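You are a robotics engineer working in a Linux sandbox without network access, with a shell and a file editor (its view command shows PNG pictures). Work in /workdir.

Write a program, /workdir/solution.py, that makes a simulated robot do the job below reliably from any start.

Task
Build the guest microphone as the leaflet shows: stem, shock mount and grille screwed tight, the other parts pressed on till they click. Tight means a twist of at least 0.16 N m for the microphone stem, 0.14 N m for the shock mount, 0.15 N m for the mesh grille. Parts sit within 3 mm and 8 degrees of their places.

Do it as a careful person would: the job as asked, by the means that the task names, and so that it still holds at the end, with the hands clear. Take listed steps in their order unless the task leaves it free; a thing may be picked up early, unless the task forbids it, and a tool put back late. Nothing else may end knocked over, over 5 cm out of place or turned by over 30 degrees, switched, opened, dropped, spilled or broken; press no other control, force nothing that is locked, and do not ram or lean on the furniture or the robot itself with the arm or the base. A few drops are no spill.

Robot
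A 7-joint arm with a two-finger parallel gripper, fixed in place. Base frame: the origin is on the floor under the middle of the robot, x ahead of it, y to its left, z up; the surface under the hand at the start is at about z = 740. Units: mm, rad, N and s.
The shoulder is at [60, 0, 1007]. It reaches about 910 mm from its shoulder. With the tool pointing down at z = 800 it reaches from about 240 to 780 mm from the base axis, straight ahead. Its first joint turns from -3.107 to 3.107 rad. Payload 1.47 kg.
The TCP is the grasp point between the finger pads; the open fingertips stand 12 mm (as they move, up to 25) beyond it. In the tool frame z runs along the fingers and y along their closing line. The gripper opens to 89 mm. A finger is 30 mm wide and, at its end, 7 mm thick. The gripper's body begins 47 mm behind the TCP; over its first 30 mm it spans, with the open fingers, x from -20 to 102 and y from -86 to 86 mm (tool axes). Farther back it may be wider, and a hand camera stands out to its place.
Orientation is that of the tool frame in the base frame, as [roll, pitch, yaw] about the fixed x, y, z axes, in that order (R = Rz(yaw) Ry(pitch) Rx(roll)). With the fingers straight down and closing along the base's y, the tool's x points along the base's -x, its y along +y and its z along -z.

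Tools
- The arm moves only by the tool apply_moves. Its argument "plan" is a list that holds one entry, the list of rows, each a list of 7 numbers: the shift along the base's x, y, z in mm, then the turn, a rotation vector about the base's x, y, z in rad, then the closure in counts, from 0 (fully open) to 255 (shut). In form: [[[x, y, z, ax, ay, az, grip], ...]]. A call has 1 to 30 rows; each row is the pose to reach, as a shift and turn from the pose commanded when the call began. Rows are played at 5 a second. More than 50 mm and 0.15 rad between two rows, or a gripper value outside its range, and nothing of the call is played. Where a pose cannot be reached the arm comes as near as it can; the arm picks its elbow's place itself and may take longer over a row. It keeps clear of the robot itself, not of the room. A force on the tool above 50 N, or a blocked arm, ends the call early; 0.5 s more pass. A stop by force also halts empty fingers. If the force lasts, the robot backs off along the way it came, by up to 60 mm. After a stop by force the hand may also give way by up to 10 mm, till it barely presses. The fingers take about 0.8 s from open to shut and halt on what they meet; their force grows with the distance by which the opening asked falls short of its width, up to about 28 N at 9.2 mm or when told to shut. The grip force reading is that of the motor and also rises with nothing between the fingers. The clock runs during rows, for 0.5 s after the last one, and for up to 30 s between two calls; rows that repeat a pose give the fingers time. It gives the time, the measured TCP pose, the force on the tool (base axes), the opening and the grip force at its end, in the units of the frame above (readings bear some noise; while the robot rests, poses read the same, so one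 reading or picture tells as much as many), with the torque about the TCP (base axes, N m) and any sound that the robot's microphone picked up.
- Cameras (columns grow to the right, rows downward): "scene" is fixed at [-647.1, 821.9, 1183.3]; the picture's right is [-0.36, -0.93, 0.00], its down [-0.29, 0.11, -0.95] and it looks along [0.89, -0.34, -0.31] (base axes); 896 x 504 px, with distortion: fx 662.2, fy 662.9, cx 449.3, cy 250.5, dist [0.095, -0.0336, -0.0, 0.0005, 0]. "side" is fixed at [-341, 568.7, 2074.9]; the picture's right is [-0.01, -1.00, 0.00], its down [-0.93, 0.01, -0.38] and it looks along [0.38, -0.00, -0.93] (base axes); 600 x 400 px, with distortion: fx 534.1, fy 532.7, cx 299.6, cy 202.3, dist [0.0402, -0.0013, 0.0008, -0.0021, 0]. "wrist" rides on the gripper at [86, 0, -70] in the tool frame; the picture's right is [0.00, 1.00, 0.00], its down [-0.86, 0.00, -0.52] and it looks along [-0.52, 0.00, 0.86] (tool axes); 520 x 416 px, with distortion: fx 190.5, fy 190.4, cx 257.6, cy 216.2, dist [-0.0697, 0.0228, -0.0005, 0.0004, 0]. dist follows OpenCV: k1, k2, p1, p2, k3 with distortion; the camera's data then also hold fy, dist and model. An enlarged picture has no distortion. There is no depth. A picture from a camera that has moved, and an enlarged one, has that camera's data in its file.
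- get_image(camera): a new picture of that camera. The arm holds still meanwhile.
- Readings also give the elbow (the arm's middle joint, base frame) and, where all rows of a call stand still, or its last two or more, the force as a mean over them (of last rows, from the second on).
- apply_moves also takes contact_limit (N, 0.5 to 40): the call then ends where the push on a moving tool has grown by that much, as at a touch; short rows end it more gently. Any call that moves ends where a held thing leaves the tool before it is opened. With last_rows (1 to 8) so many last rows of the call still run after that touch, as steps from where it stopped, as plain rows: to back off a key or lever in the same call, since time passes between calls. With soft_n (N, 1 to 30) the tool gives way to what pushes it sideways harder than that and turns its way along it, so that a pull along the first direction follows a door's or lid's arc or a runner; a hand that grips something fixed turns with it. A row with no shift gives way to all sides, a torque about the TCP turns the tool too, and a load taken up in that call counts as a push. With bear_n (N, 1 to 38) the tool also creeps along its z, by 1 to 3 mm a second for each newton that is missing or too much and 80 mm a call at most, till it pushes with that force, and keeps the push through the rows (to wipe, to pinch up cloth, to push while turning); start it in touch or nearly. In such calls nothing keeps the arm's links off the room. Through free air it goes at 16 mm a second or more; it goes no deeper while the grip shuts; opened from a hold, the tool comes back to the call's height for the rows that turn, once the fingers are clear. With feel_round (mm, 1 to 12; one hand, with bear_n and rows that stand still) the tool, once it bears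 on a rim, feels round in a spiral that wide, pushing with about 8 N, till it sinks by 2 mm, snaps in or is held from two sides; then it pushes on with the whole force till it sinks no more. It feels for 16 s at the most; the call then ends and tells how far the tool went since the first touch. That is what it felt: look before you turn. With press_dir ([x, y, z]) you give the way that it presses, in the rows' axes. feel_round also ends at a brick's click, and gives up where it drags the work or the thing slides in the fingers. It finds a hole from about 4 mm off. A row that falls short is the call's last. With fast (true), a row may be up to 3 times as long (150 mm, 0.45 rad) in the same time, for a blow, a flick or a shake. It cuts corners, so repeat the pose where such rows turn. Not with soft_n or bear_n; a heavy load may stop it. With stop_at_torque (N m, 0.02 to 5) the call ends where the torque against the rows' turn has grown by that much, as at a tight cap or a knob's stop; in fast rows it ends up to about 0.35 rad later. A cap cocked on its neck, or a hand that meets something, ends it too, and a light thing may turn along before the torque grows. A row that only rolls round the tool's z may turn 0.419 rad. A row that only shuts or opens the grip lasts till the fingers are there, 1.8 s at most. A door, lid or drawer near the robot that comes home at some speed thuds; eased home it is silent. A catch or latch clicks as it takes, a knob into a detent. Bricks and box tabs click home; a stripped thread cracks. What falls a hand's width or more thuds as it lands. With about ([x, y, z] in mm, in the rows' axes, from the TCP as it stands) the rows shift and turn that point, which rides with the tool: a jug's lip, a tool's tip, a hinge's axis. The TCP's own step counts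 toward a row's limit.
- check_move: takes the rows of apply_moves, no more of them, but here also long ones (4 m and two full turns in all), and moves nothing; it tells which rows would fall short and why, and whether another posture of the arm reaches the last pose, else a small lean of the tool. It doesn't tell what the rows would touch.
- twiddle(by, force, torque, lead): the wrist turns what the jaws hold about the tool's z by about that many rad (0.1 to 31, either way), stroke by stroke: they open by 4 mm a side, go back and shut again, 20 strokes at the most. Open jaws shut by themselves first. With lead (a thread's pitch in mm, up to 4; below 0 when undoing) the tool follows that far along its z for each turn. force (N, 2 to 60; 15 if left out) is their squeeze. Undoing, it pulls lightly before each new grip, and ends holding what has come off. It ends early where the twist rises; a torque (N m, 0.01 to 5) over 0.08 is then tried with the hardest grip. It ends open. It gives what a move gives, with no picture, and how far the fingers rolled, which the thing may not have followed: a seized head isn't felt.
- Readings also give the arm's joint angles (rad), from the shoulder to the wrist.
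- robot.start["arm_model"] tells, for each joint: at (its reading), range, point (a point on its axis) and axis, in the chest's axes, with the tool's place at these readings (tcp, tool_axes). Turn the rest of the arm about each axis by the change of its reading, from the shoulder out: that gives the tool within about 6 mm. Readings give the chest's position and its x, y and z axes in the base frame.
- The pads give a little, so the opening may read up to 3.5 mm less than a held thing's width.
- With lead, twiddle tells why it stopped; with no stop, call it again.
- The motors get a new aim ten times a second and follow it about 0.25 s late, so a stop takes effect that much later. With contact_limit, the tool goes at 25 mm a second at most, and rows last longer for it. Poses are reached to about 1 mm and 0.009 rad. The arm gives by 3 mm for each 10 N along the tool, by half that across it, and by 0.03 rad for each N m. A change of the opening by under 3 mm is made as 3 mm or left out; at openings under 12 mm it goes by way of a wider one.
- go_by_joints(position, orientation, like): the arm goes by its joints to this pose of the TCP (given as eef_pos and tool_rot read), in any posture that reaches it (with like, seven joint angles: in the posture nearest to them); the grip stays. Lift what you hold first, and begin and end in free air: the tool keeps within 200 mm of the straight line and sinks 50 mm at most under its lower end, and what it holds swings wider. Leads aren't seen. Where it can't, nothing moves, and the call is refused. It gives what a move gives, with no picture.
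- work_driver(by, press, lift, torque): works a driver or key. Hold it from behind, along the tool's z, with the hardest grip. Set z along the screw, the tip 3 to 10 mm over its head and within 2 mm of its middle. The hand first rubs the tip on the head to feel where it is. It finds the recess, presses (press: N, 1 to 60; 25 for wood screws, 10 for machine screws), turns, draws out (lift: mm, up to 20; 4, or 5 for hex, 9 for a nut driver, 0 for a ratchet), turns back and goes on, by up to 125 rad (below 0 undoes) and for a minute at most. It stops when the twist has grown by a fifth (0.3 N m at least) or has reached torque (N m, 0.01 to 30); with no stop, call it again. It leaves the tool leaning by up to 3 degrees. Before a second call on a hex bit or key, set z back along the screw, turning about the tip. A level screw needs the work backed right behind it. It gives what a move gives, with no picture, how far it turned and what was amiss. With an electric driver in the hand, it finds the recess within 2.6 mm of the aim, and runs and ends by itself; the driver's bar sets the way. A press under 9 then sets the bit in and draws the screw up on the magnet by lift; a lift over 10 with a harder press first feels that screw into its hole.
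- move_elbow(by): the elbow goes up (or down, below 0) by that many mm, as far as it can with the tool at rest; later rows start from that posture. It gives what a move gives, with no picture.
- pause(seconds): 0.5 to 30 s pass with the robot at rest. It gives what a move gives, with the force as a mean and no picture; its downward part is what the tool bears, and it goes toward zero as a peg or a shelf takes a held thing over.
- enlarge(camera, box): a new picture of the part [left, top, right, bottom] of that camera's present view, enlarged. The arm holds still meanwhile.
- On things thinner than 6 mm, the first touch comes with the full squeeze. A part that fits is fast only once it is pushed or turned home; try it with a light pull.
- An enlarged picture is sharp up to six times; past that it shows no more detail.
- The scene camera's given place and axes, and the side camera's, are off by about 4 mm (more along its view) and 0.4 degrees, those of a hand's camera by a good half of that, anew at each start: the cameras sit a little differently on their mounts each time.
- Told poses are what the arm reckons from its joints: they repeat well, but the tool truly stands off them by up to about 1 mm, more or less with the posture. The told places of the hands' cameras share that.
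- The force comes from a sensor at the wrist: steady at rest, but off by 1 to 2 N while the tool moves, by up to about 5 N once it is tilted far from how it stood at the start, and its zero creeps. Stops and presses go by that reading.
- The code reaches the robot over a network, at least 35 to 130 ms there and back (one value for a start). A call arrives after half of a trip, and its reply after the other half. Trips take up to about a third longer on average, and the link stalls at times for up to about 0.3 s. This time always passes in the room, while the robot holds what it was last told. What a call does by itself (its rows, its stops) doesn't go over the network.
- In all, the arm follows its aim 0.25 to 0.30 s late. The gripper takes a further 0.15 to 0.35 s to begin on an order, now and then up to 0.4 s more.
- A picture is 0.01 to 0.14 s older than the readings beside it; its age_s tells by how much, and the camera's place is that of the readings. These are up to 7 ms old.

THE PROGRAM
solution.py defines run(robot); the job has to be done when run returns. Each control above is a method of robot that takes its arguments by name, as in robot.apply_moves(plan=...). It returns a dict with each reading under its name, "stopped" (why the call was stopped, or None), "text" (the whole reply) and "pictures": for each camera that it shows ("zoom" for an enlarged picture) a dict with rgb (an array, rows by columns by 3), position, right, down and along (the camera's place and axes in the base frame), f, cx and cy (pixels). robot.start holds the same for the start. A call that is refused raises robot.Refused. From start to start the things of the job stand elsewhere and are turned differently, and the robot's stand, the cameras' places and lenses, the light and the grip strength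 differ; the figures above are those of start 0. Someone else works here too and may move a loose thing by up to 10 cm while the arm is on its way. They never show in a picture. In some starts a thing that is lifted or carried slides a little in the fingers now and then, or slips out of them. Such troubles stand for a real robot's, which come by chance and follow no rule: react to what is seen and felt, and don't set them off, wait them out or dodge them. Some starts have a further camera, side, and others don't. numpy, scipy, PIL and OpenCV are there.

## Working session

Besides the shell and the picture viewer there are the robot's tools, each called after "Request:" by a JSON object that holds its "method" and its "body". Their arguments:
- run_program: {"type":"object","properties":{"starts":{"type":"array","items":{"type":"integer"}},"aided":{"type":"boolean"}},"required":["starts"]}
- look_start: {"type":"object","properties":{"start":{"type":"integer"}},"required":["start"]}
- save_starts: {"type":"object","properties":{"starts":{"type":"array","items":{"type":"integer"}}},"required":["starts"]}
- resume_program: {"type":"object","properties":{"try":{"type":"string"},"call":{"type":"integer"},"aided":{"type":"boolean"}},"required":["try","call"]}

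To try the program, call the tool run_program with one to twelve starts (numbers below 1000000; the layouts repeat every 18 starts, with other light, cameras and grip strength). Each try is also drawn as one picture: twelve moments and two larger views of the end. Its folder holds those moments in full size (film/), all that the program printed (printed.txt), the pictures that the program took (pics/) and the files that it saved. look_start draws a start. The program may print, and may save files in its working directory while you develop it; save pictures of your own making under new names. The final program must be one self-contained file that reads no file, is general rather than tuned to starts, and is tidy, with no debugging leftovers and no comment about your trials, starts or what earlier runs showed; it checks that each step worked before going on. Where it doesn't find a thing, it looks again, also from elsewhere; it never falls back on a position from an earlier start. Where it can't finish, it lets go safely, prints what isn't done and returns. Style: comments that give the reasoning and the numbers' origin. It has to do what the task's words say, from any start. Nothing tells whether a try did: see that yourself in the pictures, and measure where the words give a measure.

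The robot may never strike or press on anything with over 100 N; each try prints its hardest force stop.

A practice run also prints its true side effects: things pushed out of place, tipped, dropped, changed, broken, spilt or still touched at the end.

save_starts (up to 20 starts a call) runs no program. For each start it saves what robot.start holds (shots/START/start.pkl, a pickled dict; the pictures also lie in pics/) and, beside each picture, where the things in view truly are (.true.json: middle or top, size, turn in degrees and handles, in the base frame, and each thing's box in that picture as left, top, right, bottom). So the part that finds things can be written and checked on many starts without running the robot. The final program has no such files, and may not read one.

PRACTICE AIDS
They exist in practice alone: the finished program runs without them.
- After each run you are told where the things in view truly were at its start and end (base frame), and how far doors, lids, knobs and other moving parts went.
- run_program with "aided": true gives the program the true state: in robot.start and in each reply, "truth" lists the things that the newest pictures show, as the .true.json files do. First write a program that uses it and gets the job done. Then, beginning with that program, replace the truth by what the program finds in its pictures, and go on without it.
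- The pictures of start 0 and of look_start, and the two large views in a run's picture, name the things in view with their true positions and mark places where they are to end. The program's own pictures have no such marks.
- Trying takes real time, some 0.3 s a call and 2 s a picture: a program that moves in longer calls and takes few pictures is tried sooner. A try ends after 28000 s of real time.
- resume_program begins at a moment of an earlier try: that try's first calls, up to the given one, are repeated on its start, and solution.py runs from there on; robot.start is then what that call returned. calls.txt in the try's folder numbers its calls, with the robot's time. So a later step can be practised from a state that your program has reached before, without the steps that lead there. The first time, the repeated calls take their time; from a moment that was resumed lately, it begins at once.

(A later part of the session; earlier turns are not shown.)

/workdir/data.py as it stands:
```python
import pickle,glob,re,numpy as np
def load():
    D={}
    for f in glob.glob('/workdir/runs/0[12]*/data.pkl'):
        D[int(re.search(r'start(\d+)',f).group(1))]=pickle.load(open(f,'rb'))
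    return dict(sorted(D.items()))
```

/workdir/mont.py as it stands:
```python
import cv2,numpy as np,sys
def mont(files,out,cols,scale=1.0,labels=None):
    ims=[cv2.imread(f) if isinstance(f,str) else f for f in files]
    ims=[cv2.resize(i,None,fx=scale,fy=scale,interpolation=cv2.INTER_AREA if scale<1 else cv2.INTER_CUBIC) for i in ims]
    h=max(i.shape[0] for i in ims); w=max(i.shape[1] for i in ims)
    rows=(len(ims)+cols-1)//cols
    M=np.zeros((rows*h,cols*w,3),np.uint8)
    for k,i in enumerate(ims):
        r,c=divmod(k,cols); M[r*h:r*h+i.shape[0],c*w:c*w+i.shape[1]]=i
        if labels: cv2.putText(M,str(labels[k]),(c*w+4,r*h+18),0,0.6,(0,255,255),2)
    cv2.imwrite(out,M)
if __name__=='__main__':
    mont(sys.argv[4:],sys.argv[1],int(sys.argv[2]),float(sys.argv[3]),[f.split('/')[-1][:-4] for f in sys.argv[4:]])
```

```bash
cd /workdir; cat src/e_eyes.py
```

```text
# ----------------------------------------------------------------------------------------------
# Looking for things with the hand's camera
# ----------------------------------------------------------------------------------------------

LEAST_MERIT = 0.75  # seen closely, a part in its true pose scores 0.95 to 1.6
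LEAST_FAR_MERIT = 0.5  # from afar, 0.7 or more
LEAST_SUPPORT = 0.3  # edges found: 0.45 to 0.9 of a thing that is there, under 0.2 of one gone
LEVEL_SPREAD = np.array([1, 1, 0, 0, 0, 0.015])  # of a thing that rests flat: x, y and heading


class Eyes:
    def __init__(self, robot, arm, room):
        self.robot, self.arm, self.room = robot, arm, room
        self.lens = robot.start["pictures"]["wrist"]
        self.mounting = inv(arm.tool) @ camera_pose(self.lens)  # as told, in the tool frame
        self.correction = None  # of that, once it has been measured
        self.tint = None
        self.sweeps = 0
        # The board shows in the first pictures well enough to tell where to look closer.
        patch = green_patch([View(picture) for picture in robot.start["pictures"].values()])
        ahead = np.arctan2(arm.tool[1, 3], arm.tool[0, 3])
        under_hand = turned(UP, ahead - np.pi / 2) @ pose((0, 500, TABLE_Z))
        room.board.pose = patch[0] if patch else under_hand

    def take(self, box):
        """An enlarged picture, with the gripper blanked out."""
        reply = self.robot.enlarge(camera="wrist", box=[float(side) for side in box])
        view = View(reply["pictures"]["zoom"], self.tint)
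        if self.correction is not None:
            view.frame = view.frame @ self.correction
        pieces = [carry(self.arm.tool, piece) for piece in gripper_pieces(self.arm.opening)]
        view.logs = blanked(view, view.logs, pieces)
        return view

    def zoom(self, point, radius):
        """A picture of a ball round a point."""
        lens, (rows, columns) = self.lens, self.lens["rgb"].shape[:2]
        seen = carry(inv(self.arm.tool @ self.mounting), point[None])[0]
        depth = max(seen[2], 30)
        ray = np.clip(seen[:2] / depth, -1.3, 1.3)
        bend = 1 + lens["dist"][0] * (ray @ ray) + lens["dist"][1] * (ray @ ray) ** 2
        middle = np.array([lens["cx"], lens["cy"]]) + lens["f"] * ray * bend
        # Off the axis a ball's picture is stretched; past six times there is no more detail.
        half = max(lens["f"] * radius / depth * np.sqrt(1 + ray @ ray), rows / 12)
        half = min(half, rows / 2) * np.array([columns / rows, 1])
        middle = np.clip(middle, half, np.array([columns, rows]) - half)
        return self.take([*(middle - half), *(middle + half)])

    def look_at(self, thing):
        return self.zoom(thing.centre, thing.shape.radius + 12)

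    def sweep(self):
        """Wide pictures from four stations; each sweep turns the hand another way."""
        arm, (rows, columns) = self.arm, self.lens["rgb"].shape[:2]
        turn = (0, 0.5, -0.5, 1.2, -1.2)[self.sweeps % 5]
        self.sweeps += 1
        views = []
        # With the camera on the far side and a lean of 0.2 rad, the picture above the fingers
        # spans the board and the table's near edge; with 0.7, the board and the leaflet.
        for along, lean in ((-170, 0.2), (0, 0.2), (0, 0.7), (170, 0.2)):
            hand = turned(EX, lean) @ turned(UP, turn - np.pi / 2) @ HAND_DOWN
            offsets = grid([0, -40, 40], [0, -50, 50], [0, 60, 200])
            stations = self.room.board.pose @ pose(offsets + (along, -60, SAFE_Z + 20 - TABLE_Z))
            paths = arm.ranked((stations @ hand)[:, None], arm.moving_points(), 20,
                               merits=-length(offsets))
            if arm.go_to_first(paths) is None:
                continue
            for left in (0, 0.41):
                view = self.take([left * columns, 0, (left + 0.59) * columns, 0.59 * rows])
                view.logs = blanked(view, view.logs, hulls_of([arm.held] if arm.held else []))
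                views.append(view)
        return views

    def find_board(self):
        """Sweeps till the pictures hold the whole board, and gives them."""
        board = self.room.board
        for _ in range(6):
            views = self.sweep()
            if self.correction is not None and views:  # it is measured already, and fixed
                return views
            patch = green_patch(views) if views else None
            if patch is None:
                board.pose = turned(UP, -1.0) @ board.pose  # look further round the robot
                continue
            moved = length(place_of(patch[0]) - place_of(board.pose))
            board.pose = patch[0]
            if moved < 100 and np.abs(patch[1] - BOARD_SIZE).max() < 40:
                self.tint = np.median(np.concatenate([view.tones[view.green] for view in views]), 0)
                for view in views:
                    view.tint = self.tint
                return views
        raise Setback("the work board is not in sight")

    def spot(self, thing, views, allowed, last):
        """The thing's pose in wide pictures, or None; the last known pose is tried too."""
        room = self.room
        search = Search(thing, views, room, left_out=room.known(but=[thing, room.holder]))
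        if thing.blob:
            offsets = grid(*[[-0.5, 0, 0.5]] * 2, [0]) * thing.blob
            guesses = search.guesses(search.places(allowed), offsets)
        else:  # too large to make a patch of its own: try it everywhere
            guesses = search.guesses([np.zeros(3)], MAP[::7, ::7][allowed[::7, ::7]])
        merit, found = search.best(guesses)
        if last is not None and search.best([last])[0] > max(merit - 0.15, LEAST_FAR_MERIT):
            return last  # which may come from a closer look
        return found if merit > LEAST_FAR_MERIT else None

    def survey(self):
        """Finds anew all that is loose on and round the board."""
        room = self.room
        views = self.find_board()
        screen, near = room.parts[-1], room.beyond_board(MAP) < 220
        loose = [part for part in room.parts if part not in [*room.built, self.arm.held]]
        last = {thing: thing.pose for thing in [room.foot, *loose]}
        for thing in last:
            thing.pose = None
        room.place_foot(None)
        found = self.spot(room.assembly(), views, near, last[room.foot])
        room.place_foot(last[room.foot] if found is None else found)
        if room.leaflet.pose is None:
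            behind = (np.abs(room.on_board(MAP)[..., :2] - (0, 310)) < (250, 130)).all(2)
            room.leaflet.pose = self.spot(room.leaflet, views, behind, None)
        # Large and plainly coloured parts go first, so that they can't be taken for the others.
        for part in sorted(loose, key=lambda part: (part is not screen, part.twist > 0, -part.blob)):
            part.pose = self.spot(part, views, near, last[part])
            if part is screen and screen.pose is not None and room.holder.pose is None:
                room.holder.pose = screen.pose
        for part in loose:  # what did not show is still kept clear of
            part.pose = last[part] if part.pose is None else part.pose
        self.map_clutter(views)
        if found is None:
            raise Setback("the microphone foot is not in sight")
        if room.holder.pose is None:  # the hand must not go down beside a tall thing unseen
            raise Setback("the pop screen is not in sight")
        if self.correction is None:
            self.calibrate(views)

    def map_clutter(self, views):
        """Marks the cells that no picture shows as bare table or board, or as a known thing."""
        room = self.room
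        bare = [blanked(view, view.likeness[..., [BOARD, WOOD]].max(2), hulls_of(room.known()))
                for view in views]
        maps = from_above(views, bare, TABLE_Z)
        unknown = np.isfinite(maps).any(0) & (np.nan_to_num(maps).max(0) < 0.25)
        unknown &= room.on_board(MAP)[..., 1] > -BOARD_SIZE[1] / 2  # nearer lies the floor
        # What is under 20 mm wide is a shadow or a fringe.
        unknown = cv2.morphologyEx(np.uint8(unknown), cv2.MORPH_OPEN, np.ones((5, 5), np.uint8))
        room.clutter = cv2.distanceTransform(1 - unknown, cv2.DIST_L2, 5).clip(0, 250) * CELL

    def calibrate(self, far_views):
        """Measures how the camera sits on the hand: the foot must be in one place in the far
        pictures, and in near ones with the hand rolled all round."""
        arm, room, foot = self.arm, self.room, self.room.foot
        views = list(far_views)
        outward = np.arctan2(foot.centre[1], foot.centre[0])
        for roll in (0.8, 2.3, -0.8, -2.3):
            stations = (pose(foot.centre + np.outer((145, 200, 260), UP))
                        @ turned(UP, outward + np.pi + roll) @ HAND_DOWN)
            paths = arm.ranked(stations[:, None], arm.moving_points(), 25, merits=(40, 20, 0))
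            if arm.go_to_first(paths) is not None:
                views.append(self.look_at(foot))
        if not all(self.check(copy(foot), view, 4 * LEVEL_SPREAD) for view in views[len(far_views):]):
            raise Setback("the foot has moved")
        # The data sheet puts the camera's seat within about 2.5 mm and 0.005 rad.
        _, self.correction = fit_edges(foot, views, 5 * LEVEL_SPREAD, room.known(but=[foot]),
                                       (5, 4, 3, 2, 2, 1.3, 1.3), [2.5] * 3 + [0.005] * 3)
        for thing in [room.board, *room.known(but=[foot, room.holder])]:
            spread = 5 * LEVEL_SPREAD if thing is room.board else thing.shake
            fit_edges(thing, far_views, spread, room.known(but=[thing]))
        room.holder.pose = room.parts[-1].pose

    def close_views(self, thing):
        """Pictures of a thing from three sides, from as near as the arm can safely come."""
        arm, centre, radius = self.arm, thing.centre, thing.shape.radius
        across = np.cross(unit(centre * (1, 1, 0)), UP)
        hands = (turned(across, np.array([0, 0.45]))[:, None] @ turned(UP, full_circle(12))
                 @ HAND_DOWN).reshape(-1, 4, 4)
        # Where in the picture the thing shall be (above the fingers), and how far off.
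        aims = unit(grid([-0.45, 0, 0.45], [-0.6, -0.3, 0], [1]))
        aims = np.concatenate([aims * (distance + 1.2 * radius) for distance in (160, 260)])
        places = centre - carry(hands @ self.mounting, aims)
        tools = shifted(hands[:, None], places).reshape(-1, 4, 4)
        sights = place_of(tools @ self.mounting) - centre
        lines = centre + sights[:, None] * np.linspace(0.15, 1, 18)[:, None]
        openness = self.room.distance(lines, ignore=[thing, arm.held]).min(1).clip(0, 25)
        # From about 30 degrees off the vertical both a part's top and its side show.
        merits = openness - length(sights) / 25 - 30 * np.abs(np.arccos(unit(sights)[:, 2]) - 0.52)
        views = []
        for _ in range(3):
            apart = np.min([length(unit(sights) - unit(view.eye - centre)) for view in views]
                           + [np.full(len(tools), 0.7)], axis=0)
            paths = arm.ranked(tools[:, None], arm.moving_points(), 25, merits=merits + 50 * apart)
            if arm.go_to_first(paths) is not None:
                views.append(self.zoom(centre, radius + 20))
        return views

    def inspect(self, part):
        """Takes a close look where the part is believed to be; tells whether it is there."""
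        room = self.room
        views = self.close_views(part)
        if not views:
            raise Setback("the hand can't get near enough to see it")
        search = Search(part, views, room)
        guesses = [part.pose, *search.guesses([part.centre], grid(*[[-7, 0, 7]] * 2, [0]))]
        if length((part.centre - place_of(room.home(part)))[:2]) < 30:  # it may be partly on
            guesses += list(shifted(room.home(part), np.outer(np.arange(0, part.entry + 3, 4), UP)))
        merit, found = search.best(guesses)
        if found is not None:  # the two ends of a part can look much alike
            flipped = found @ pose(2 * part.shape.centre) @ turned(EY, np.pi)
            merit, found = search.best([found, search.shaken(flipped)])
        if merit < LEAST_MERIT:
            return False
        # The pop screen's faces look alike; it is to face on the foot as it does in its holder.
        backward = not part.round and found[:3, 0] @ room.foot.pose[:3, 0] < 0
        part.pose = found @ turned(UP, np.pi * backward)
        return True

    def locate(self, part):
        for attempt in range(4):
            if attempt or part.pose is None:
                self.survey()
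            if part.pose is not None and self.inspect(part):
                return
            part.pose = None
        raise Setback("it is nowhere in sight")

    def check(self, thing, view, spread, if_hidden=False):
        """Corrects a thing's pose from one picture; tells whether the thing is there."""
        trial = copy(thing)
        others = [other for other in self.room.known() if other.name != thing.name]
        support, _ = fit_edges(trial, [view], spread, others)
        if support > LEAST_SUPPORT:
            thing.pose = trial.pose
        return if_hidden if np.isnan(support) else support > LEAST_SUPPORT

    def check_hold(self, views):
        """Corrects the held part's pose in the fingers, where it may have slid and swung between
        the pads, but hardly moved across them. Tells whether it was made out."""
        arm, views = self.arm, list(map(copy, views))
        for view in views:
            view.frame = inv(arm.tool) @ view.frame
        for strides in ([(0, 0, 0), *(7 * np.eye(3)), *(-7 * np.eye(3))], grid(*[[-12, 0, 12]] * 3)):
            results = []
            for x, swing, z in strides:  # a swing of 1 moves an edge at 50 mm by 1 mm
                start = pose((x, 0, z), EY * swing / 50) @ arm.hold
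                trial = Thing(arm.held.name, arm.held.shape, pose=start)
                support, _ = fit_edges(trial, views, (2.5, 0.4, 2.5, 0.004, 0.05, 0.004))
                results.append((np.nan_to_num(support) - 0.004 * length((x, swing, z)), trial.pose))
            support, hold = max(results, key=lambda result: result[0])
            if support > 1.5 * LEAST_SUPPORT:
                break
        if support > LEAST_SUPPORT:
            arm.take_hold(arm.held, hold)
        return support > LEAST_SUPPORT
```

```bash
cd /workdir; cat src/f_job.py; cat src/harness.py
```

```text
# ----------------------------------------------------------------------------------------------
# The job
# ----------------------------------------------------------------------------------------------

STANDOFF = 70.0  # the hand stops this far back from a grip, to look once more
HOVER = 45.0  # from this far over its entry, a held part does not hide what it goes on
ROLL_LIMIT = 2.7  # strokes stay 0.35 rad short of the last joint's stops
TURNS = 3  # of each thread
DOWNWARD = [0, 0, -1]
# Angles between the fingers and a part's axis, the handiest first. Over 0 the camera is towards
# the part's top; at 65 a lying part is taken with little lean, and stood up with the hand clear.
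SLANTS = np.radians([0, -10, -20, -30, 15, 30, 40, 65, 78, 90, -90, 115, 140, 155])


def holds_of(part):
    """Poses that the part may have in the tool frame, each with the width between the pads."""
    spins = (0.5,) if part.round else (0.5, -0.5)
    for width, waist in ((part.width, part.waist), *part.other_grips):
        for slant, reach, higher, spin in product(SLANTS, (12, 8.5, 5), (0, 4), spins):
            hold = (pose(UP * (tip_reach(width) - reach)) @ turned(EY, np.pi - slant)
                    @ pose(-UP * (waist + higher)) @ turned(UP, np.pi * spin))
            if part.shape.distance(hold, hand_points(width + 3), 5).min() > 0.5:
                yield hold, width


def alike(part, frame):
    """The poses in which the part looks as it does in this one."""
    if not part.round:
        return frame[None]
    level = np.cross(UP, axis_of(frame)) @ frame[:3, :3]  # as x lies in a grip from above
    return frame @ turned(UP, np.arctan2(level[1], level[0]) + full_circle(32))


def backed(tools, distances):
    """Each tool pose, drawn back along its fingers by each of the distances."""
    return tools[:, None] @ pose(-np.outer(distances, UP))


def raised(tools, heights):
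    return shifted(tools[:, None], np.outer(heights, UP))


def open_hand(width, gap):
    """The hand opened round a width, as far forward as its tips come when they shut on it."""
    opening = width + 2 * gap
    return hand_points(opening) + UP * max(0, tip_reach(width) - tip_reach(opening))


class Builder:
    def __init__(self, robot):
        self.room = Room()
        self.arm = Arm(robot, self.room)
        self.eyes = Eyes(robot, self.arm, self.room)

    # Planning

    def grip_paths(self, part, hold, width, gap):
        """Ways down to the part for this hold, each ending with the lift."""
        tools = alike(part, part.pose) @ inv(hold)
        paths = np.concatenate([backed(tools, (STANDOFF, 40, 15, 0)), raised(tools, [STANDOFF])], 1)
        lean = np.pi - tilt_of(tools)
        return self.arm.ranked(paths[lean < 0.9], open_hand(width, gap), 0.7 * gap,
                               merits=-20 * lean[lean < 0.9])

    def seat_paths(self, part, hold, width):
        """Ways down to the part's place for this hold, each ending with the retreat."""
        tools = alike(part, self.room.home(part)) @ pose(UP * part.rest) @ inv(hold)
        paths = np.concatenate([raised(tools, (part.entry - part.rest + HOVER, 20, 0)),
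                                backed(tools, (30, STANDOFF))], 1)
        return self.arm.ranked(paths, open_hand(width, 5), 2.0, ignore=[part])

    def parking_paths(self, part, hold, width):
        """Ways to set the part down on free board: upright if the hold allows that, else lying
        with its top away from the robot, which is how it is best taken up again."""
        room = self.room
        spots = carry(room.board.pose, grid(np.arange(-240, 241, 40), np.arange(-80, 81, 40), [25]))
        air = room.distance(spots, ignore=[part], horizon=80)
        reach = length(spots[:, :2] - self.arm.kinematics.points[0, :2])
        merits = air.clip(0, 80) / 2 - np.abs(reach - 480) / 10
        best = [index for index in np.argsort(-merits) if air[index] > part.shape.radius + 8][:12]
        spots, merits = spots[best], merits[best]
        outward = pose(spots, np.outer(np.arctan2(spots[:, 1], spots[:, 0]), UP))[:, None]
        lying = turned(UP, np.linspace(-1.5, 1.5, 7)) @ turned(EY, np.pi / 2)
        both_ways_up = lying[:, None] @ turned(UP, np.array([0.5, -0.5]) * np.pi)
        for turns in (turned(UP, full_circle(16)), both_ways_up):
            poses = room.settled(part.shape, outward @ stances(part.shape, turns))
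            tools = poses.reshape(-1, 4, 4) @ inv(hold)
            paths = np.concatenate([raised(tools, (STANDOFF, 30, 0)), backed(tools, [STANDOFF])], 1)
            paths = self.arm.ranked(paths, open_hand(width, 5), 6, ignore=[part],
                                    merits=np.repeat(merits, poses.shape[1]))
            if len(paths):
                break
        return paths

    def approach(self, part):
        """Opens the hand and brings it before the part, with the handiest hold that can put the
        part on, or else with one that can set it down better. Gives the grip's pose."""
        arm = self.arm
        for onward, gap, (hold, width) in product((self.seat_paths, self.parking_paths), (8, 4),
                                                  holds_of(part)):
            paths = self.grip_paths(part, hold, width, gap)
            if len(paths) and len(onward(part, hold, width)):
                arm.set_opening(width + 2 * gap)
                path = arm.go_to_first(paths)
                if path is not None:
                    return path[3], hold, width
        raise Setback("the hand can't get at it")

    # Taking and leaving

    def pick(self, part):
        arm, eyes = self.arm, self.eyes
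        grip, hold, width = self.approach(part)
        part.pose = grip @ hold
        if not eyes.check(part, eyes.look_at(part), (0.7, 0.7, 0.2, 0.005, 0.005, 0.01)):
            raise Setback("it is no longer where it was")
        grip = part.pose @ inv(hold)
        arm.slide(grip @ pose(-UP * (STANDOFF - 10)))
        arm.feel(grip @ pose(-UP * 6))
        if length(place_of(arm.tool) - place_of(grip)) > 9:
            raise Setback("the fingers touched something on the way down")
        arm.feel(grip, pace=2.5)
        arm.set_opening(part.squeeze)
        # The pads give by up to 3.5 mm, and the foam is squeezed by as much.
        if not width - 5 < arm.opening < width + 2.5:
            raise Setback(f"the fingers closed to {arm.opening:.0f} mm instead of on it")
        # The pads have centred it, but along them it is where it was seen.
        off = step_between(hold, inv(arm.tool) @ part.pose) * (1, 0, 1, 0, 1, 0)
        arm.take_hold(part, stepped(hold, off))
        arm.held_width = width
        arm.slide(shifted(arm.tool, UP * 30))

    def let_go(self):
        """Opens the fingers by 5 mm a side and draws them back along their length."""
        arm = self.arm
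        arm.held = None
        arm.set_opening(max(arm.held_width, arm.opening) + 10)
        arm.slide(arm.tool @ pose(-UP * STANDOFF))

    def park(self, part):
        """Sets the held part down on the board."""
        arm = self.arm
        path = arm.go_to_first(self.parking_paths(part, arm.hold, arm.held_width))
        if path is None:
            raise Setback("there is no room to set it down")
        place = path[2] @ arm.hold
        self.eyes.check_hold([self.eyes.look_at(part)])
        tool = place @ inv(arm.hold)
        arm.slide(shifted(tool, UP * (STANDOFF - 10)))
        if not arm.feel(shifted(tool, UP * 8)):
            arm.feel(shifted(tool, -UP * 6), pace=1.5)
        if arm.tool[2, 3] > tool[2, 3] + 15:
            self.room.place_foot(None)  # so that all is looked for anew
            raise Setback("something is in the way where it was to be set down")
        self.let_go()

    # Putting a part on

    def sight_seat(self, part, whole_foot):
        """Measures, in the same pictures, the held part and what it is to go on. Gives the tool's
        pose in which the part is home."""
        room, eyes = self.room, self.eyes
        ends = np.stack([place_of(room.home(part)) + UP * part.entry, place_of(part.pose)])
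        close = eyes.zoom(ends.mean(0), length(ends[1] - ends[0]) / 3 + 32)
        if not eyes.check_hold([close, eyes.look_at(part)]):
            raise Setback("it does not sit in the fingers as it was taken")
        if whole_foot:
            there = eyes.check(room.foot, eyes.look_at(room.foot), 2 * LEVEL_SPREAD, if_hidden=True)
            room.place_foot(room.foot.pose if there else None)
            if not there:
                raise Setback("the foot is no longer where it was")
        # The nearest edges tell best where the mouth is: shift the foot to agree with them.
        below = copy([room.foot, *(room.built if part.round else [])][-1])
        before = place_of(below.pose)
        eyes.check(below, close, (0.5, 0.5, 0, 0, 0, 0))
        room.place_foot(shifted(room.foot.pose, place_of(below.pose) - before))
        homes = alike(part, room.home(part))
        home = homes[np.argmin(length(step_between(part.pose, homes)[:, 3:]))]
        return home @ inv(self.arm.hold)

    def over_seat(self, part):
        """How far the part's underside is above its place."""
        return part.pose[2, 3] - self.room.home(part)[2, 3]

    def insert(self, part):
        """Lowers the held part onto its stud or into its socket, as far as it goes by itself."""
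        arm = self.arm
        if arm.go_to_first(self.seat_paths(part, arm.hold, arm.held_width)) is None:
            raise Setback("there is no way to its place")
        for height, whole_foot in ((12, True), (3, False)):
            tool = self.sight_seat(part, whole_foot)
            change = step_between(arm.tool, tool)
            if length(change[:2]) > 15 or length(change[3:]) > 0.2:  # more than the plan allows for
                raise Setback("it has shifted in the fingers")
            arm.slide(shifted(tool, UP * (part.entry + height)))
        arm.slide(shifted(tool, UP * (part.entry + 3)))  # once more, to take up the arm's play
        if part.squeeze:
            # Squeezed, the foam binds just under the grille's dome. Let go, it slides on.
            with suppress(Slipped):
                arm.feel(shifted(tool, UP * (part.entry - 10)), pace=1.0, force=1.5)
            self.let_go()
            part.pose = shifted(self.room.home(part), UP * part.rest)
            return
        if not arm.feel(shifted(tool, -UP * 4), pace=1.5):
            self.room.place_foot(None)
            raise Setback("it met nothing where its place was")
        if self.over_seat(part) > part.rest + 2.5 and part.round:
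            arm.play(np.zeros((3, 6)), bear_n=8, feel_round=4, press_dir=DOWNWARD)
        if self.over_seat(part) > part.rest + 2.5:
            raise Setback("it did not go on")

    def is_on(self, part):
        """Whether the part is on its place, fast or not. Its height is seen to about 3 mm."""
        off = place_of(part.pose) - place_of(self.room.home(part))
        highest = part.entry if part.squeeze else part.rest + 3.5
        return length(off[:2]) < 4 and -5 < off[2] < highest and tilt_of(part.pose) < 0.14

    def confirm(self, part):
        if not self.eyes.check(part, self.eyes.look_at(part), (0.7, 0.7, 1.5, 0.01, 0.01, 0.01)):
            raise Setback("it is not to be seen on its place")
        if not self.is_on(part):
            raise Setback("it does not sit on its place")

    def come_over(self, part, opening, tips):
        """Brings the fingers over a part that is on its place, along its axis, and checks that it
        is there. Gives the tool's pose with the fingertips at a height over its underside."""
        arm = self.arm
        place = place_of(part.pose) + UP * (tips + tip_reach(opening))
        tools = pose(place, np.outer(full_circle(16), UP)) @ HAND_DOWN
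        arm.set_opening(opening)
        path = arm.go_to_first(
            arm.ranked(raised(tools, (STANDOFF, 30, 0)), hand_points(opening), 2, ignore=[part]))
        if path is None:
            raise Setback("the hand can't get over it")
        before = place_of(part.pose)
        self.confirm(part)
        return shifted(path[-1], (place_of(part.pose) - before) * (1, 1, 0))

    # Making it fast

    def free_roll(self, part):
        """The widest range of the last joint through which the hand can roll where it is."""
        arm = self.arm
        angles = np.linspace(-ROLL_LIMIT, ROLL_LIMIT, 37)
        tools = arm.tool @ turned(UP, angles - arm.joints[6])
        joints = np.tile(arm.joints, (len(angles), 1))
        free = arm.gaps(tools, joints, hand_points(part.width + 10), [part])[0].min(1) > 2
        here = np.argmin(np.abs(angles - arm.joints[6]))
        run = angles[free & (np.cumsum(~free) == np.cumsum(~free)[here])]
        if len(run) < 6:
            raise Setback("there is no room to turn it")
        return run[0], run[-1]

    def roll(self, angle, pace, lead=0.0, **options):
        """Rolls the hand clockwise, following a thread down; tells whether a stop ended that."""
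        count = int(np.ceil(abs(angle) / pace))
        angles = np.arange(1, count + 1) / count * angle
        return self.arm.play(np.outer(angles, [0, 0, -lead / (2 * np.pi), 0, 0, -1]), **options)

    def screw(self, part):
        """Turns the part home, stroke by stroke, and on till the twist is well over the mark."""
        arm = self.arm
        tips = part.waist - 12
        if arm.held and tilt_of(arm.hold) > np.pi - 0.1:
            arm.held = None
        else:
            if arm.held:
                self.let_go()
            if arm.feel(self.come_over(part, part.width + 12, tips + 1)):
                raise Setback("the fingers touched something on the way down")
        first, last = self.free_roll(part)
        axis, arm.held_width = place_of(arm.tool) * (1, 1, 0), part.width
        turned_by, creep, twists = 0.0, 0, [0.0]
        while turned_by < 2 * np.pi * (TURNS + 2):
            arm.set_opening(part.width + 10)
            while arm.joints[6] > first + 0.15:
                self.roll(max(first - arm.joints[6], -2.9), 0.4)
            left = max(0, TURNS - turned_by / (2 * np.pi)) * part.lead
            height = self.room.home(part)[2, 3] + left + tips + tip_reach(part.width)
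            arm.slide(pose(axis + UP * height, UP * (heading_of(arm.tool) + np.pi)) @ HAND_DOWN)
            unloaded = arm.reply["moment"][2]
            arm.set_opening(0)
            if abs(arm.opening - part.width) > 4:
                raise Setback("it is not between the fingers")
            while arm.joints[6] < last - 0.1:
                start, heading = arm.joints[6], heading_of(arm.tool)
                if creep:  # the twist rises over a third of a radian, up to a hard stop
                    self.roll(0.035, 1, part.lead)
                    creep -= 1
                elif self.roll(min(last - start, 2.9), 0.4 if turned_by < 13 else 0.1, part.lead,
                               stop_at_torque=0.08):
                    creep = 8
                turned_by += wrapped(heading - heading_of(arm.tool))
                twists.append(arm.reply["moment"][2] - unloaded)
                if twists[-1] > 0.07:
                    creep = 4
                # Readings scatter by about 0.02 N m, hence two of them and a third to spare.
                if min(twists[-2:]) > 1.35 * part.twist or twists[-1] > 2.5 * part.twist:
                    self.let_go()
                    return
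        raise Setback("it turns without getting tight")

    def bear_down(self, travel):
        """Presses ever harder, up to the most that a push fit needs, while the hand sinks by less
        than the travel; tells whether the part clicked."""
        arm, clicks, top = self.arm, self.arm.clicks, self.arm.tool[2, 3]
        for force in (6, 11, 16, 21, 26, 31):
            arm.play(np.zeros((7, 6)), bear_n=force, soft_n=1, press_dir=DOWNWARD)
            if arm.clicks > clicks or top - arm.tool[2, 3] > travel:
                break
        # The arm has given by 3 mm for each 10 N; take that back, so that it does not jump.
        arm.play([[0, 0, 0.3 * arm.reply["force"][2], 0, 0, 0]] * 2)
        return arm.clicks > clicks

    def press(self, part):
        """Presses the part home: in the grip or, if it slides in that, with the fingertips."""
        arm = self.arm
        if arm.held:
            arm.held = None
            clicked = self.bear_down(part.rest + 1)
            self.let_go()
            if clicked:
                return
        tool = self.come_over(part, part.pin, part.crown)
        depth = self.over_seat(part)
        if not arm.feel(shifted(tool, UP * 6)):
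            arm.feel(shifted(tool, -UP * (depth + 5)), pace=1.5)
        clicked = self.bear_down(depth + 8)
        arm.slide(shifted(arm.tool, UP * STANDOFF))
        if not clicked:
            raise Setback("it did not click")

    # The whole

    def advance(self, part):
        """Takes the part as far as it can be taken in one go; tells whether it is home."""
        arm = self.arm
        if self.room.foot.pose is None or self.eyes.correction is None:
            self.eyes.survey()
        if not arm.held:
            self.eyes.locate(part)
            if not self.is_on(part):
                self.pick(part)
        if arm.held:
            if not len(self.seat_paths(part, arm.hold, arm.held_width)):
                self.park(part)
                return False
            self.insert(part)
        if part.twist:
            self.screw(part)
        else:
            self.press(part)
        part.pose = self.room.home(part)
        self.confirm(part)
        return True

    def back_off(self):
        """Gets clear after a setback, with the part if it is still held."""
        arm = self.arm
        with suppress(Setback):
            if not arm.held:
                arm.set_opening(arm.opening + 12)
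            arm.feel(shifted(arm.tool, UP * 45), force=10)

    def install(self, part):
        for _ in range(8):
            try:
                if self.advance(part):
                    self.room.built.append(part)
                    self.room.place_foot(self.room.foot.pose)
                    return
            except Setback as setback:
                print(f"{part.name}: {setback}")
                self.back_off()
        raise Setback(f"the {part.name} could not be put on")


def run(robot):
    builder = Builder(robot)
    try:
        for part in builder.room.parts:
            builder.install(part)
    except Setback as setback:
        print(f"Stopped: {setback}.")
    missing = [part.name for part in builder.room.parts if part not in builder.room.built]
    print(f"Not done: {', '.join(missing)}." if missing else "The microphone is built.")cat: src/harness.py: No such file or directory
```

```bash
cd /workdir; cat harness.py; ls runs | tail -12; ls runs/023*/ | head -50; cat dev.py | head -80
```

```text
# development wrapper: logs calls, fits and truth
import time as _t, traceback as _tb, os as _os, pickle as _pk
_log=open('log.txt','w',buffering=1); _truth={}; _B=[None]; _n=[0]; _last=[None]; _views=[]
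np.set_printoptions(precision=2,suppress=True,linewidth=200)
def L(*a): print(*a,file=_log)
class _Proxy:
    def __init__(s,r):
        s._r=r; s.start=r.start; s.Refused=r.Refused; s._note(r.start)
    def _note(s,r):
        for t in r.get('truth') or []:
            o=_truth.get(t['name']); _truth[t['name']]=t
            if o and np.linalg.norm(np.subtract(o['centre'],t['centre']))>8 and not(_B[0] and _B[0].arm.held and _B[0].arm.held.name==t['name']): L(f"  TRUTH {t['name']} {o['centre']} -> {t['centre']} tilt {t['tilt']} at #{_n[0]}")
    def __getattr__(s,name):
        f=getattr(s._r,name)
        def g(**k):
            _n[0]+=1
            try: r=f(**k)
            except Exception as e: L(f'  #{_n[0]} {name} REFUSED {e}'); raise
            s._note(r)
            if name in('apply_moves','move_elbow'):
                rows=k.get('plan',[[[0]]])[0]; o={a:b for a,b in k.items() if a not in('plan','press_dir')}
                L(f"  #{_n[0]} t={r['time_s']} n={len(rows)} {np.array(rows[-1])} {o or ''} -> {r['eef_pos']} w={r['gripper_width']} F={r['force']} Mz={r['moment'][2]} q={np.array(r['joint angles'])} {r.get('heard') or ''} {(r['stopped'] or '')[:90]}")
            elif name=='check_move':
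                if 'every row' not in r['text']: L(f'  #{_n[0]} check {r["text"][:200]}')
            elif name=='enlarge': _last[0]=r['pictures']['zoom']['rgb']
            return r
        return g
def _err(t):
    tr=_truth.get(t.name)
    if t is None: return 'none'
    if t.pose is None: return f'{t.name} None'
    s=f'{t.name} c={t.centre.round(1)} tilt={np.degrees(tilt_of(t.pose)):.1f}'
    if tr: s+=f" err={(t.centre-tr['centre']).round(1)} true tilt={tr['tilt']}"
    if t.name in('microphone foot','pop screen'): s+=f" yaw={np.degrees(heading_of(t.pose)):.1f}/{tr and tr['yaw']}"
    return s
def _draw(view,things,tag):
    im=(255*(view.rgb[:,:,::-1]/255)**0.75).astype(np.uint8).copy()
    im[~np.isfinite(view.logs[...,0])]//=2
    for t in things:
        if t.pose is None: continue
        c=visible_edges(t,view,[o for o in _B[0].room.known() if o.name!=t.name])
        for u in view.pixels(carry(t.pose,t.shape.edges[c])):
            if np.abs(u).max()<5000: cv2.circle(im,tuple((u*8).round().astype(int)),6,(0,0,255),-1,cv2.LINE_AA,3)
    _os.makedirs('o',exist_ok=True); cv2.imwrite(f'o/{view.n:04d}_{tag}.jpg',im)
def _wrap(cls,name,after=None,before=True):
    f=getattr(cls,name)
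    def g(self,*a,**k):
        if before: L(f"{name} {a[0].name if a and hasattr(a[0],'name') else ''} cpu={_t.process_time():.0f}")
        try: r=f(self,*a,**k)
        except Setback as e:
            if before: L(f'SETBACK in {name}: {e}')
            raise
        if after: after(self,r,*a,**k)
        return r
    setattr(cls,name,g)
_sup=[0]; _fe=fit_edges
def fit_edges(*a,**k):
    r=_fe(*a,**k); _sup[0]=r[0]; return r
_merit=[0,0]
def _a(s,r,*a): r.rgb=_last[0]; r.n=_n[0]; _views.append(r); del _views[:-12]
_wrap(Eyes,'take',_a,False)
def _a(s,r,*a): _merit[1]=_merit[0]; _merit[0]=r[0]
_wrap(Search,'best',_a,False)
def _a(s,r,t,*a):
    t=copy(t); t.pose=r
    if t.name=='microphone foot': t.shape=FOOT_SHAPE
    L(f'  spot {_merit[0]:.2f} {_merit[1]:.2f}',_err(t))
_wrap(Eyes,'spot',_a,False)
def _a(s,r):
    for t in s.room.known(): L('  =',_err(t))
    L('  correction',step_between(np.eye(4),s.correction)*[1,1,1,1e3,1e3,1e3])
    for v in _views[-12:]: _draw(v,s.room.known(),'survey')
    cv2.imwrite(f'o/{_n[0]:04d}_clutter.jpg',(s.room.clutter.clip(0,60)*4).astype(np.uint8))
_wrap(Eyes,'survey',_a)
def _a(s,r,t):
    L(f'  inspect {r} {_merit[0]:.2f}',_err(t))
    for v in _views[-3:]: _draw(v,[t],'inspect')
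_wrap(Eyes,'inspect',_a)
def _a(s,r,t,v,*a,**k): L(f'  check {r} {_sup[0]:.2f} pic {v.n}',_err(t)); _draw(v,[t]+([s.arm.held] if s.arm.held else []),'check')
_wrap(Eyes,'check',_a,False)
_ch=Eyes.check_hold
def _g(s,vs):
    h=s.arm.hold; r=_ch(s,vs); L(f'  hold {r} {_sup[0]:.2f} pic {vs[0].n} moved {step_between(h,s.arm.hold)*[1,1,1,57,57,57]}',_err(s.arm.held))
    for v in vs: _draw(v,[s.arm.held],'hold')
    return r
Eyes.check_hold=_g
def _a(s,r,p): L(f'  approach slant={180-np.degrees(tilt_of(r[1])):.0f} lean={180-np.degrees(tilt_of(r[0])):.0f} hold={place_of(r[1])}')
_wrap(Builder,'approach',_a)
def _a(s,r,p): L(f'  inserted over_seat={s.over_seat(p):.1f}')
_wrap(Builder,'insert',_a)
for _m in ('pick','park','screw','press','back_off','advance'): _wrap(Builder,_m)
def _a(s,r,*a): _B[0]=s
_wrap(Builder,'__init__',_a,False)
_run=run
def run(robot):
    t0=_t.time()
    try: _run(_Proxy(robot))
    except Exception: L(_tb.format_exc()); print('CRASH',_tb.format_exc()[-300:])
    L(f'END calls={_n[0]} real={_t.time()-t0:.0f} cpu={_t.process_time():.0f}')
019_start31
020_start32
020_start33
020_start34
020_start35
021_start0
021_start11
022_start0
023_start0
023_start11
023_start2
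023_start3
runs/023_start0/:
calls.txt
film
film.png
log.txt
o
pics
printed.txt
solution.py

runs/023_start11/:
calls.txt
film
film.png
log.txt
o
pics
printed.txt
solution.py

runs/023_start2/:
calls.txt
film
film.png
log.txt
o
pics
printed.txt
solution.py

runs/023_start3/:
calls.txt
film
film.png
log.txt
o
pics
printed.txt
solution.py
import glob,time,pickle
exec(''.join(open(f).read() for f in sorted(glob.glob('/workdir/src/[a-z]_*.py'))))
from data import load
from mont import mont
np.set_printoptions(precision=2,suppress=True,linewidth=170)
def draw(view,rgb,things,others=(),scale=1):
    im=cv2.resize((255*(rgb[:,:,::-1]/255)**0.75).astype(np.uint8),None,fx=scale,fy=scale,interpolation=cv2.INTER_CUBIC)
    for t in things:
        if t.pose is None: continue
        c=visible_edges(t,view,others)
        for u in (view.pixels(carry(t.pose,t.shape.edges[c]))+0.5)*scale-0.5:
            if np.abs(u).max()<5000: cv2.circle(im,tuple((u*8).round().astype(int)),6,(0,0,255),-1,cv2.LINE_AA,3)
    return im
SH={'microphone stem':STEM_SHAPE,'shock mount':MOUNT_SHAPE,'microphone body':BODY_SHAPE,'microphone capsule':CAPSULE_SHAPE,'mesh grille':GRILLE_SHAPE,'foam cover':FOAM_SHAPE,'pop screen':SCREEN_SHAPE,'microphone foot':FOOT_SHAPE}
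```

View /workdir/start0/pics/000_scene.png

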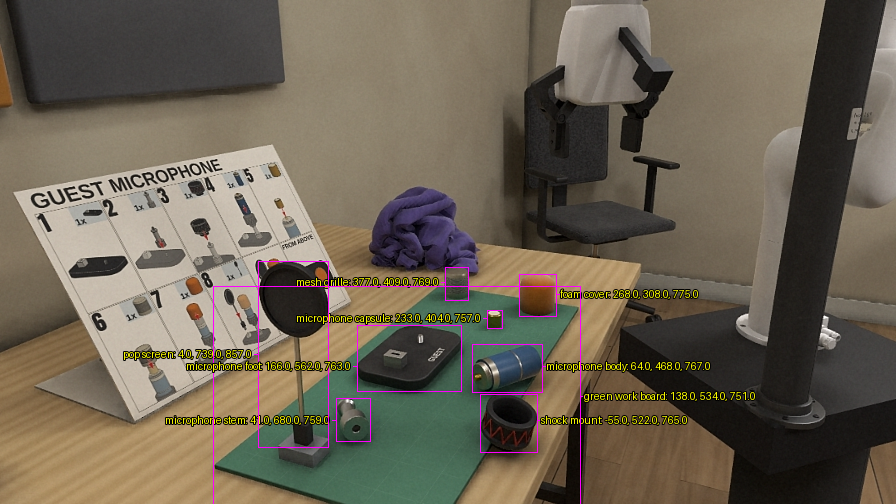

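```bash
cd /workdir; for s in 0 11 2 3; do echo "== $s"; grep -E "hold |approach|SETBACK|inserted|END" runs/023_start$s/log.txt | cut -c1-200 | head -44; done
```

```text
== 0
approach microphone stem cpu=21
  approach slant=65 lean=31 hold=[-14.5    0.    26.43]
  hold True 0.22 pic 58 moved [ 2.02  0.37 -0.2   0.04 -0.    0.09] microphone stem c=[183.3 543.4 856.6] tilt=0.4 err=[-1.7  0.4  1.6] true tilt=1
  hold True 0.19 pic 62 moved [ 0.82 -0.17 -0.65  0.02  0.06  0.03] microphone stem c=[184.5 543.4 822.8] tilt=0.2 err=[-1.5  0.4  1.8] true tilt=0
  inserted over_seat=5.9
approach shock mount cpu=24
  approach slant=0 lean=14 hold=[-0.    0.   33.23]
  hold True 0.45 pic 146 moved [ 0.75 -0.63 -0.18 -0.07 -0.35 -0.  ] shock mount c=[183.5 544.3 901. ] tilt=0.5 err=[-1.5  1.3  1. ] true tilt=1
  hold True 0.46 pic 150 moved [ 0.31 -0.01 -0.24 -0.06  0.11 -0.  ] shock mount c=[183.9 544.3 868.3] tilt=0.2 err=[-2.1  1.3  0.3] true tilt=0
  inserted over_seat=4.8
approach microphone body cpu=27
  approach slant=65 lean=25 hold=[-52.57   0.    36.19]
  hold True 0.41 pic 216 moved [-0.13  0.09  0.61 -0.   -1.02 -0.01] microphone body c=[182.7 544.  959.5] tilt=1.1 err=[-1.3 -0.  -0.5] true tilt=0
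  hold True 0.60 pic 220 moved [-0.39 -0.12  0.1  -0.01 -0.03 -0.02] microphone body c=[184.9 543.5 926.9] tilt=0.4 err=[-1.1  0.5 -0.1] true tilt=1
  inserted over_seat=1.9
approach microphone capsule cpu=29
  approach slant=0 lean=0 hold=[-0.    0.   28.94]
  hold True 0.83 pic 253 moved [ 0.94  0.07 -1.2  -0.   -0.2   0.  ] microphone capsule c=[185.3 542.6 994. ] tilt=0.2 err=[ 0.3 -0.4  1. ] true tilt=0
  hold True 0.71 pic 257 moved [-0.02  0.09 -0.94 -0.   -3.86 -0.  ] microphone capsule c=[184.8 543.8 961. ] tilt=3.9 err=[ 0.8 -0.2  2. ] true tilt=0
  inserted over_seat=3.5
approach mesh grille cpu=31
  approach slant=0 lean=0 hold=[-0.    0.   37.56]
  hold True 0.47 pic 291 moved [-4.38 -0.14  6.91 -0.04 -5.54 -0.  ] mesh grille c=[ 184.9  541.6 1012.2] tilt=5.7 err=[ 0.9 -1.4 -7.8] true tilt=0
  hold True 0.57 pic 295 moved [ -6.76  -0.1   -5.96  -0.01 -11.98  -0.  ] mesh grille c=[183.1 541.5 989.9] tilt=12.2 err=[-0.9 -2.5 -3.1] true tilt=5
SETBACK in insert: it has shifted in the fingers
SETBACK in advance: it has shifted in the fingers
  hold True 0.59 pic 300 moved [-1.53  0.02 -0.45  0.   -1.88  0.  ] mesh grille c=[ 184.7  542.4 1018. ] tilt=1.8 err=[-2.3 -2.6 -4. ] true tilt=18
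  hold True 0.62 pic 304 moved [ 0.41 -0.12 -0.44 -0.01  0.13 -0.  ] mesh grille c=[183.2 543.4 986.1] tilt=0.4 err=[-1.8 -2.6 -3.9] true tilt=19
SETBACK in insert: it did not go on
SETBACK in advance: it did not go on
  hold True 0.51 pic 313 moved [-5.79  0.11 -1.65  0.02 -9.24  0.01] mesh grille c=[ 182.1  540.8 1017.8] tilt=9.1 err=[-3.9 -4.2 -4.2] true tilt=14
  hold True 0.55 pic 317 moved [ 0.52 -0.03 -0.38  0.01  0.07  0.  ] mesh grille c=[184.1 542.4 985.7] tilt=0.2 err=[-2.9 -3.6 -5.3] true tilt=23
SETBACK in insert: it did not go on
SETBACK in advance: it did not go on
  hold True 0.66 pic 326 moved [-0.38  0.2  -0.86  0.01 -0.56  0.01] mesh grille c=[ 183.   542.9 1019.2] tilt=0.6 err=[-2.  -2.1 -2.8] true tilt=22
  hold True 0.73 pic 330 moved [-0.5  -0.12 -0.64 -0.01 -1.28 -0.  ] mesh grille c=[183.  542.6 985.4] tilt=1.0 err=[-2.  -1.4 -0.6] true tilt=26
SETBACK in insert: it did not go on
SETBACK in advance: it did not go on
  hold True 0.63 pic 339 moved [-1.04 -0.15 -2.02 -0.01 -3.26 -0.01] mesh grille c=[ 183.7  542.5 1020.2] tilt=3.4 err=[-2.3 -1.5 -0.8] true tilt=15
  hold True 0.59 pic 343 moved [-0.14 -0.03 -0.62 -0.01 -1.48 -0.  ] mesh grille c=[181.9 543.2 985.5] tilt=1.5 err=[-3.1 -1.8 -0.5] true tilt=18
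SETBACK in insert: it did not go on
SETBACK in advance: it did not go on
  hold True 0.39 pic 352 moved [10.27 -0.43  2.97 -0.01 15.31 -0.01] mesh grille c=[ 185.5  546.6 1021.1] tilt=15.5 err=[-0.5  1.6  2.1] true tilt=16
SETBACK in insert: it has shifted in the fingers
== 11
approach microphone stem cpu=23
  approach slant=65 lean=30 hold=[-14.5    0.    26.43]
  hold True 0.24 pic 51 moved [ 1.87  0.33 -2.88 -0.01 -1.11 -0.03] microphone stem c=[467.   52.2 857.9] tilt=1.0 err=[1.  0.2 1.9] true tilt=1
  hold True 0.22 pic 55 moved [ 0.62  0.   -0.08 -0.02  0.   -0.05] microphone stem c=[466.7  52.3 822.8] tilt=0.1 err=[0.7 0.3 2.8] true tilt=1
  inserted over_seat=5.2
approach shock mount cpu=26
  approach slant=0 lean=2 hold=[-0.    0.   33.23]
SETBACK in pick: it is no longer where it was
SETBACK in advance: it is no longer where it was
approach shock mount cpu=51
  approach slant=0 lean=1 hold=[-0.    0.   33.23]
  hold True 0.56 pic 167 moved [ 0.46 -0.88 -0.89 -0.03 -1.24  0.  ] shock mount c=[466.3  50.8 902.2] tilt=1.3 err=[-0.7 -2.2  1.2] true tilt=1
  hold True 0.47 pic 171 moved [ 0.11  0.04 -0.01 -0.01 -0.11  0.  ] shock mount c=[465.8  51.8 866.9] tilt=0.2 err=[-0.2 -2.2  0.9] true tilt=1
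  inserted over_seat=5.1
approach microphone body cpu=54
  approach slant=65 lean=26 hold=[-52.57   0.    36.19]
  hold True 0.57 pic 232 moved [-0.25 -0.05  0.83 -0.04 -0.26 -0.08] microphone body c=[465.7  50.5 959.4] tilt=0.4 err=[ 0.7 -0.5  1.4] true tilt=1
  hold True 0.69 pic 236 moved [-0.15 -0.01  0.35 -0.04 -0.03 -0.09] microphone body c=[463.1  52.2 927.5] tilt=0.5 err=[1.1 0.2 1.5] true tilt=1
  inserted over_seat=2.9
approach microphone capsule cpu=56
  approach slant=0 lean=0 hold=[-0.    0.   28.94]
  hold True 0.89 pic 270 moved [ 2.22  0.46 -2.    0.01 -0.82  0.  ] microphone capsule c=[465.7  53.7 994.7] tilt=1.1 err=[1.7 1.7 1.7] true tilt=0
  hold True 0.86 pic 274 moved [ 0.91  0.34 -1.18  0.01 -0.22  0.  ] microphone capsule c=[466.7  52.5 960.7] tilt=0.3 err=[2.7 2.5 2.7] true tilt=1
  inserted over_seat=4.2
approach mesh grille cpu=58
  approach slant=0 lean=0 hold=[-0.    0.   37.56]
  hold True 0.47 pic 309 moved [ 0.4   0.61 -1.79 -0.02 -0.89 -0.  ] mesh grille c=[ 466.6   52.7 1019.7] tilt=1.0 err=[2.6 2.7 1.7] true tilt=1
  hold True 0.45 pic 313 moved [ 0.15  0.18 -0.15 -0.    0.09 -0.  ] mesh grille c=[464.7  50.  985.7] tilt=0.2 err=[2.7 2.  1.7] true tilt=1
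SETBACK in insert: it did not go on
SETBACK in advance: it did not go on
  hold True 0.44 pic 322 moved [ 0.02  0.13 -0.73 -0.03 -0.94 -0.  ] mesh grille c=[ 465.5   50.9 1020. ] tilt=0.8 err=[3.5 1.9 2. ] true tilt=0
  hold True 0.50 pic 326 moved [-0.04 -0.04 -0.09 -0.02  0.04 -0.  ] mesh grille c=[460.8  48.5 985.4] tilt=0.2 err=[3.8 1.5 2.4] true tilt=1
SETBACK in insert: it did not go on
SETBACK in advance: it did not go on
  hold True 0.61 pic 335 moved [ 0.82 -0.07 -0.32  0.02  2.53  0.  ] mesh grille c=[ 461.    48.5 1018.6] tilt=2.6 err=[4.  1.5 1.6] true tilt=3
  hold True 0.50 pic 339 moved [-0.17  0.02 -0.29  0.01 -0.33 -0.  ] mesh grille c=[460.6  48.1 985.7] tilt=0.1 err=[3.6 1.1 1.7] true tilt=1
SETBACK in insert: it did not go on
SETBACK in advance: it did not go on
  hold True 0.50 pic 348 moved [ 0.37 -0.15  0.05 -0.    0.56 -0.  ] mesh grille c=[ 461.2   49.5 1018.3] tilt=0.1 err=[4.2 1.5 1.3] true tilt=1
  hold True 0.53 pic 352 moved [-0.37  0.14 -0.17 -0.03  0.21  0.  ] mesh grille c=[460.3  48.  985.3] tilt=0.3 err=[4.3 1.  2.3] true tilt=1
SETBACK in insert: it did not go on
SETBACK in advance: it did not go on
  hold True 0.60 pic 361 moved [ 2.06 -0.12 -0.04  0.01  3.02 -0.  ] mesh grille c=[ 461.4   49.2 1018.8] tilt=3.5 err=[4.4 1.2 1.8] true tilt=4
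  hold True 0.39 pic 365 moved [-0.18  0.15 -0.4  -0.02  0.31  0.  ] mesh grille c=[460.9  45.9 985.4] tilt=0.3 err=[3.9 0.9 1.4] true tilt=1
== 2
approach microphone stem cpu=22
  approach slant=65 lean=30 hold=[-14.5    0.    26.43]
  hold True 0.22 pic 54 moved [ 0.49 -0.05 -1.12  0.08 -0.55  0.18] microphone stem c=[257.9 541.8 855. ] tilt=0.8 err=[ 0.9 -0.2  1. ] true tilt=1
  hold True 0.36 pic 58 moved [-0.04 -0.24 -0.6   0.05 -0.16  0.11] microphone stem c=[257.8 542.5 822.3] tilt=0.3 err=[ 0.8 -0.5  1.3] true tilt=0
  inserted over_seat=4.5
approach shock mount cpu=45
  approach slant=0 lean=0 hold=[-0.    0.   33.23]
  hold True 0.46 pic 161 moved [ 0.34  0.25 -0.32 -0.01 -0.15  0.  ] shock mount c=[257.9 542.4 901.4] tilt=0.5 err=[-0.1  0.4  1.4] true tilt=1
  hold True 0.45 pic 165 moved [-0.28 -0.33 -0.04 -0.02  0.05 -0.  ] shock mount c=[257.8 541.2 867.7] tilt=0.1 err=[-0.2  0.2  0.7] true tilt=0
  inserted over_seat=4.6
approach microphone body cpu=48
  approach slant=65 lean=25 hold=[-52.57   0.    36.19]
  hold True 0.51 pic 232 moved [-2.04  0.89  1.99 -0.05 -0.63 -0.11] microphone body c=[259.2 542.1 958. ] tilt=0.7 err=[ 0.2  0.1 -1. ] true tilt=0
  hold True 0.63 pic 236 moved [-0.1  -0.19 -0.06 -0.03 -0.02 -0.08] microphone body c=[257.8 541.4 926.6] tilt=0.2 err=[ 0.8 -0.6 -1.4] true tilt=1
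  inserted over_seat=0.3
approach microphone capsule cpu=50
  approach slant=0 lean=0 hold=[-0.    0.   28.94]
  hold True 0.91 pic 268 moved [ 0.97  0.51  0.02  0.01 -0.43 -0.  ] microphone capsule c=[258.5 540.9 992.1] tilt=0.0 err=[ 1.5 -0.1  1.1] true tilt=0
  hold True 0.91 pic 272 moved [ 0.22  0.19 -0.67  0.    0.01  0.  ] microphone capsule c=[259.4 541.7 960.3] tilt=0.1 err=[ 1.4 -0.3  1.3] true tilt=0
  inserted over_seat=2.8
approach mesh grille cpu=77
  approach slant=0 lean=0 hold=[-0.    0.   37.56]
  hold True 0.44 pic 344 moved [-10.64   0.14   0.99   0.   -15.52  -0.  ] mesh grille c=[ 257.   536.6 1016.6] tilt=16.0 err=[-1.  -3.4 -2.4] true tilt=1
SETBACK in insert: it has shifted in the fingers
SETBACK in advance: it has shifted in the fingers
  hold True 0.60 pic 350 moved [-1.92  0.1   0.98  0.01 -2.19  0.01] mesh grille c=[ 259.1  537.5 1016.9] tilt=2.1 err=[-1.9 -3.5 -4.1] true tilt=16
  hold True 0.60 pic 354 moved [-0.32  0.06 -0.04 -0.01 -0.22 -0.  ] mesh grille c=[258.5 538.5 986.2] tilt=0.2 err=[-1.5 -2.5 -3.8] true tilt=18
SETBACK in insert: it did not go on
SETBACK in advance: it did not go on
  hold True 0.57 pic 363 moved [ -5.45   0.04  -2.52  -0.01 -10.03  -0.  ] mesh grille c=[ 257.4  536.4 1018.4] tilt=10.1 err=[-2.6 -4.6 -3.6] true tilt=10
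  hold True 0.60 pic 367 moved [-0.06  0.02 -0.6   0.02 -1.05  0.01] mesh grille c=[258.5 537.9 985.3] tilt=1.3 err=[-2.5 -4.1 -4.7] true tilt=20
  inserted over_seat=4.9
SETBACK in screw: it is not to be seen on its place
SETBACK in advance: it is not to be seen on its place
approach mesh grille cpu=80
  approach slant=0 lean=8 hold=[-0.    0.   37.56]
  hold True 0.38 pic 401 moved [ 5.8  -0.01  1.58  0.02 -2.74  0.  ] mesh grille c=[ 263.1  532.7 1017.1] tilt=2.7 err=[ 5.1 -6.3 11.1] true tilt=2
  hold True 0.46 pic 405 moved [-4.69 -0.22  7.59  0.05 -5.19  0.01] mesh grille c=[256.1 540.9 977.5] tilt=5.3 err=[ 4.1 -4.1  3.5] true tilt=4
  inserted over_seat=1.7
approach foam cover cpu=83
  approach slant=0 lean=1 hold=[-0.    0.   51.23]
SETBACK in insert: it slipped out of the fingers
SETBACK in advance: it slipped out of the fingers
approach foam cover cpu=85
== 3
SETBACK in survey: the foot has moved
SETBACK in advance: the foot has moved
SETBACK in survey: the foot has moved
SETBACK in advance: the foot has moved
SETBACK in survey: the foot has moved
SETBACK in advance: the foot has moved
SETBACK in survey: the foot has moved
SETBACK in advance: the foot has moved
SETBACK in survey: the foot has moved
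SETBACK in advance: the foot has moved
SETBACK in survey: the foot has moved
SETBACK in advance: the foot has moved
SETBACK in survey: the foot has moved
SETBACK in advance: the foot has moved
SETBACK in survey: the foot has moved
SETBACK in advance: the foot has moved
END calls=272 real=386 cpu=143
```

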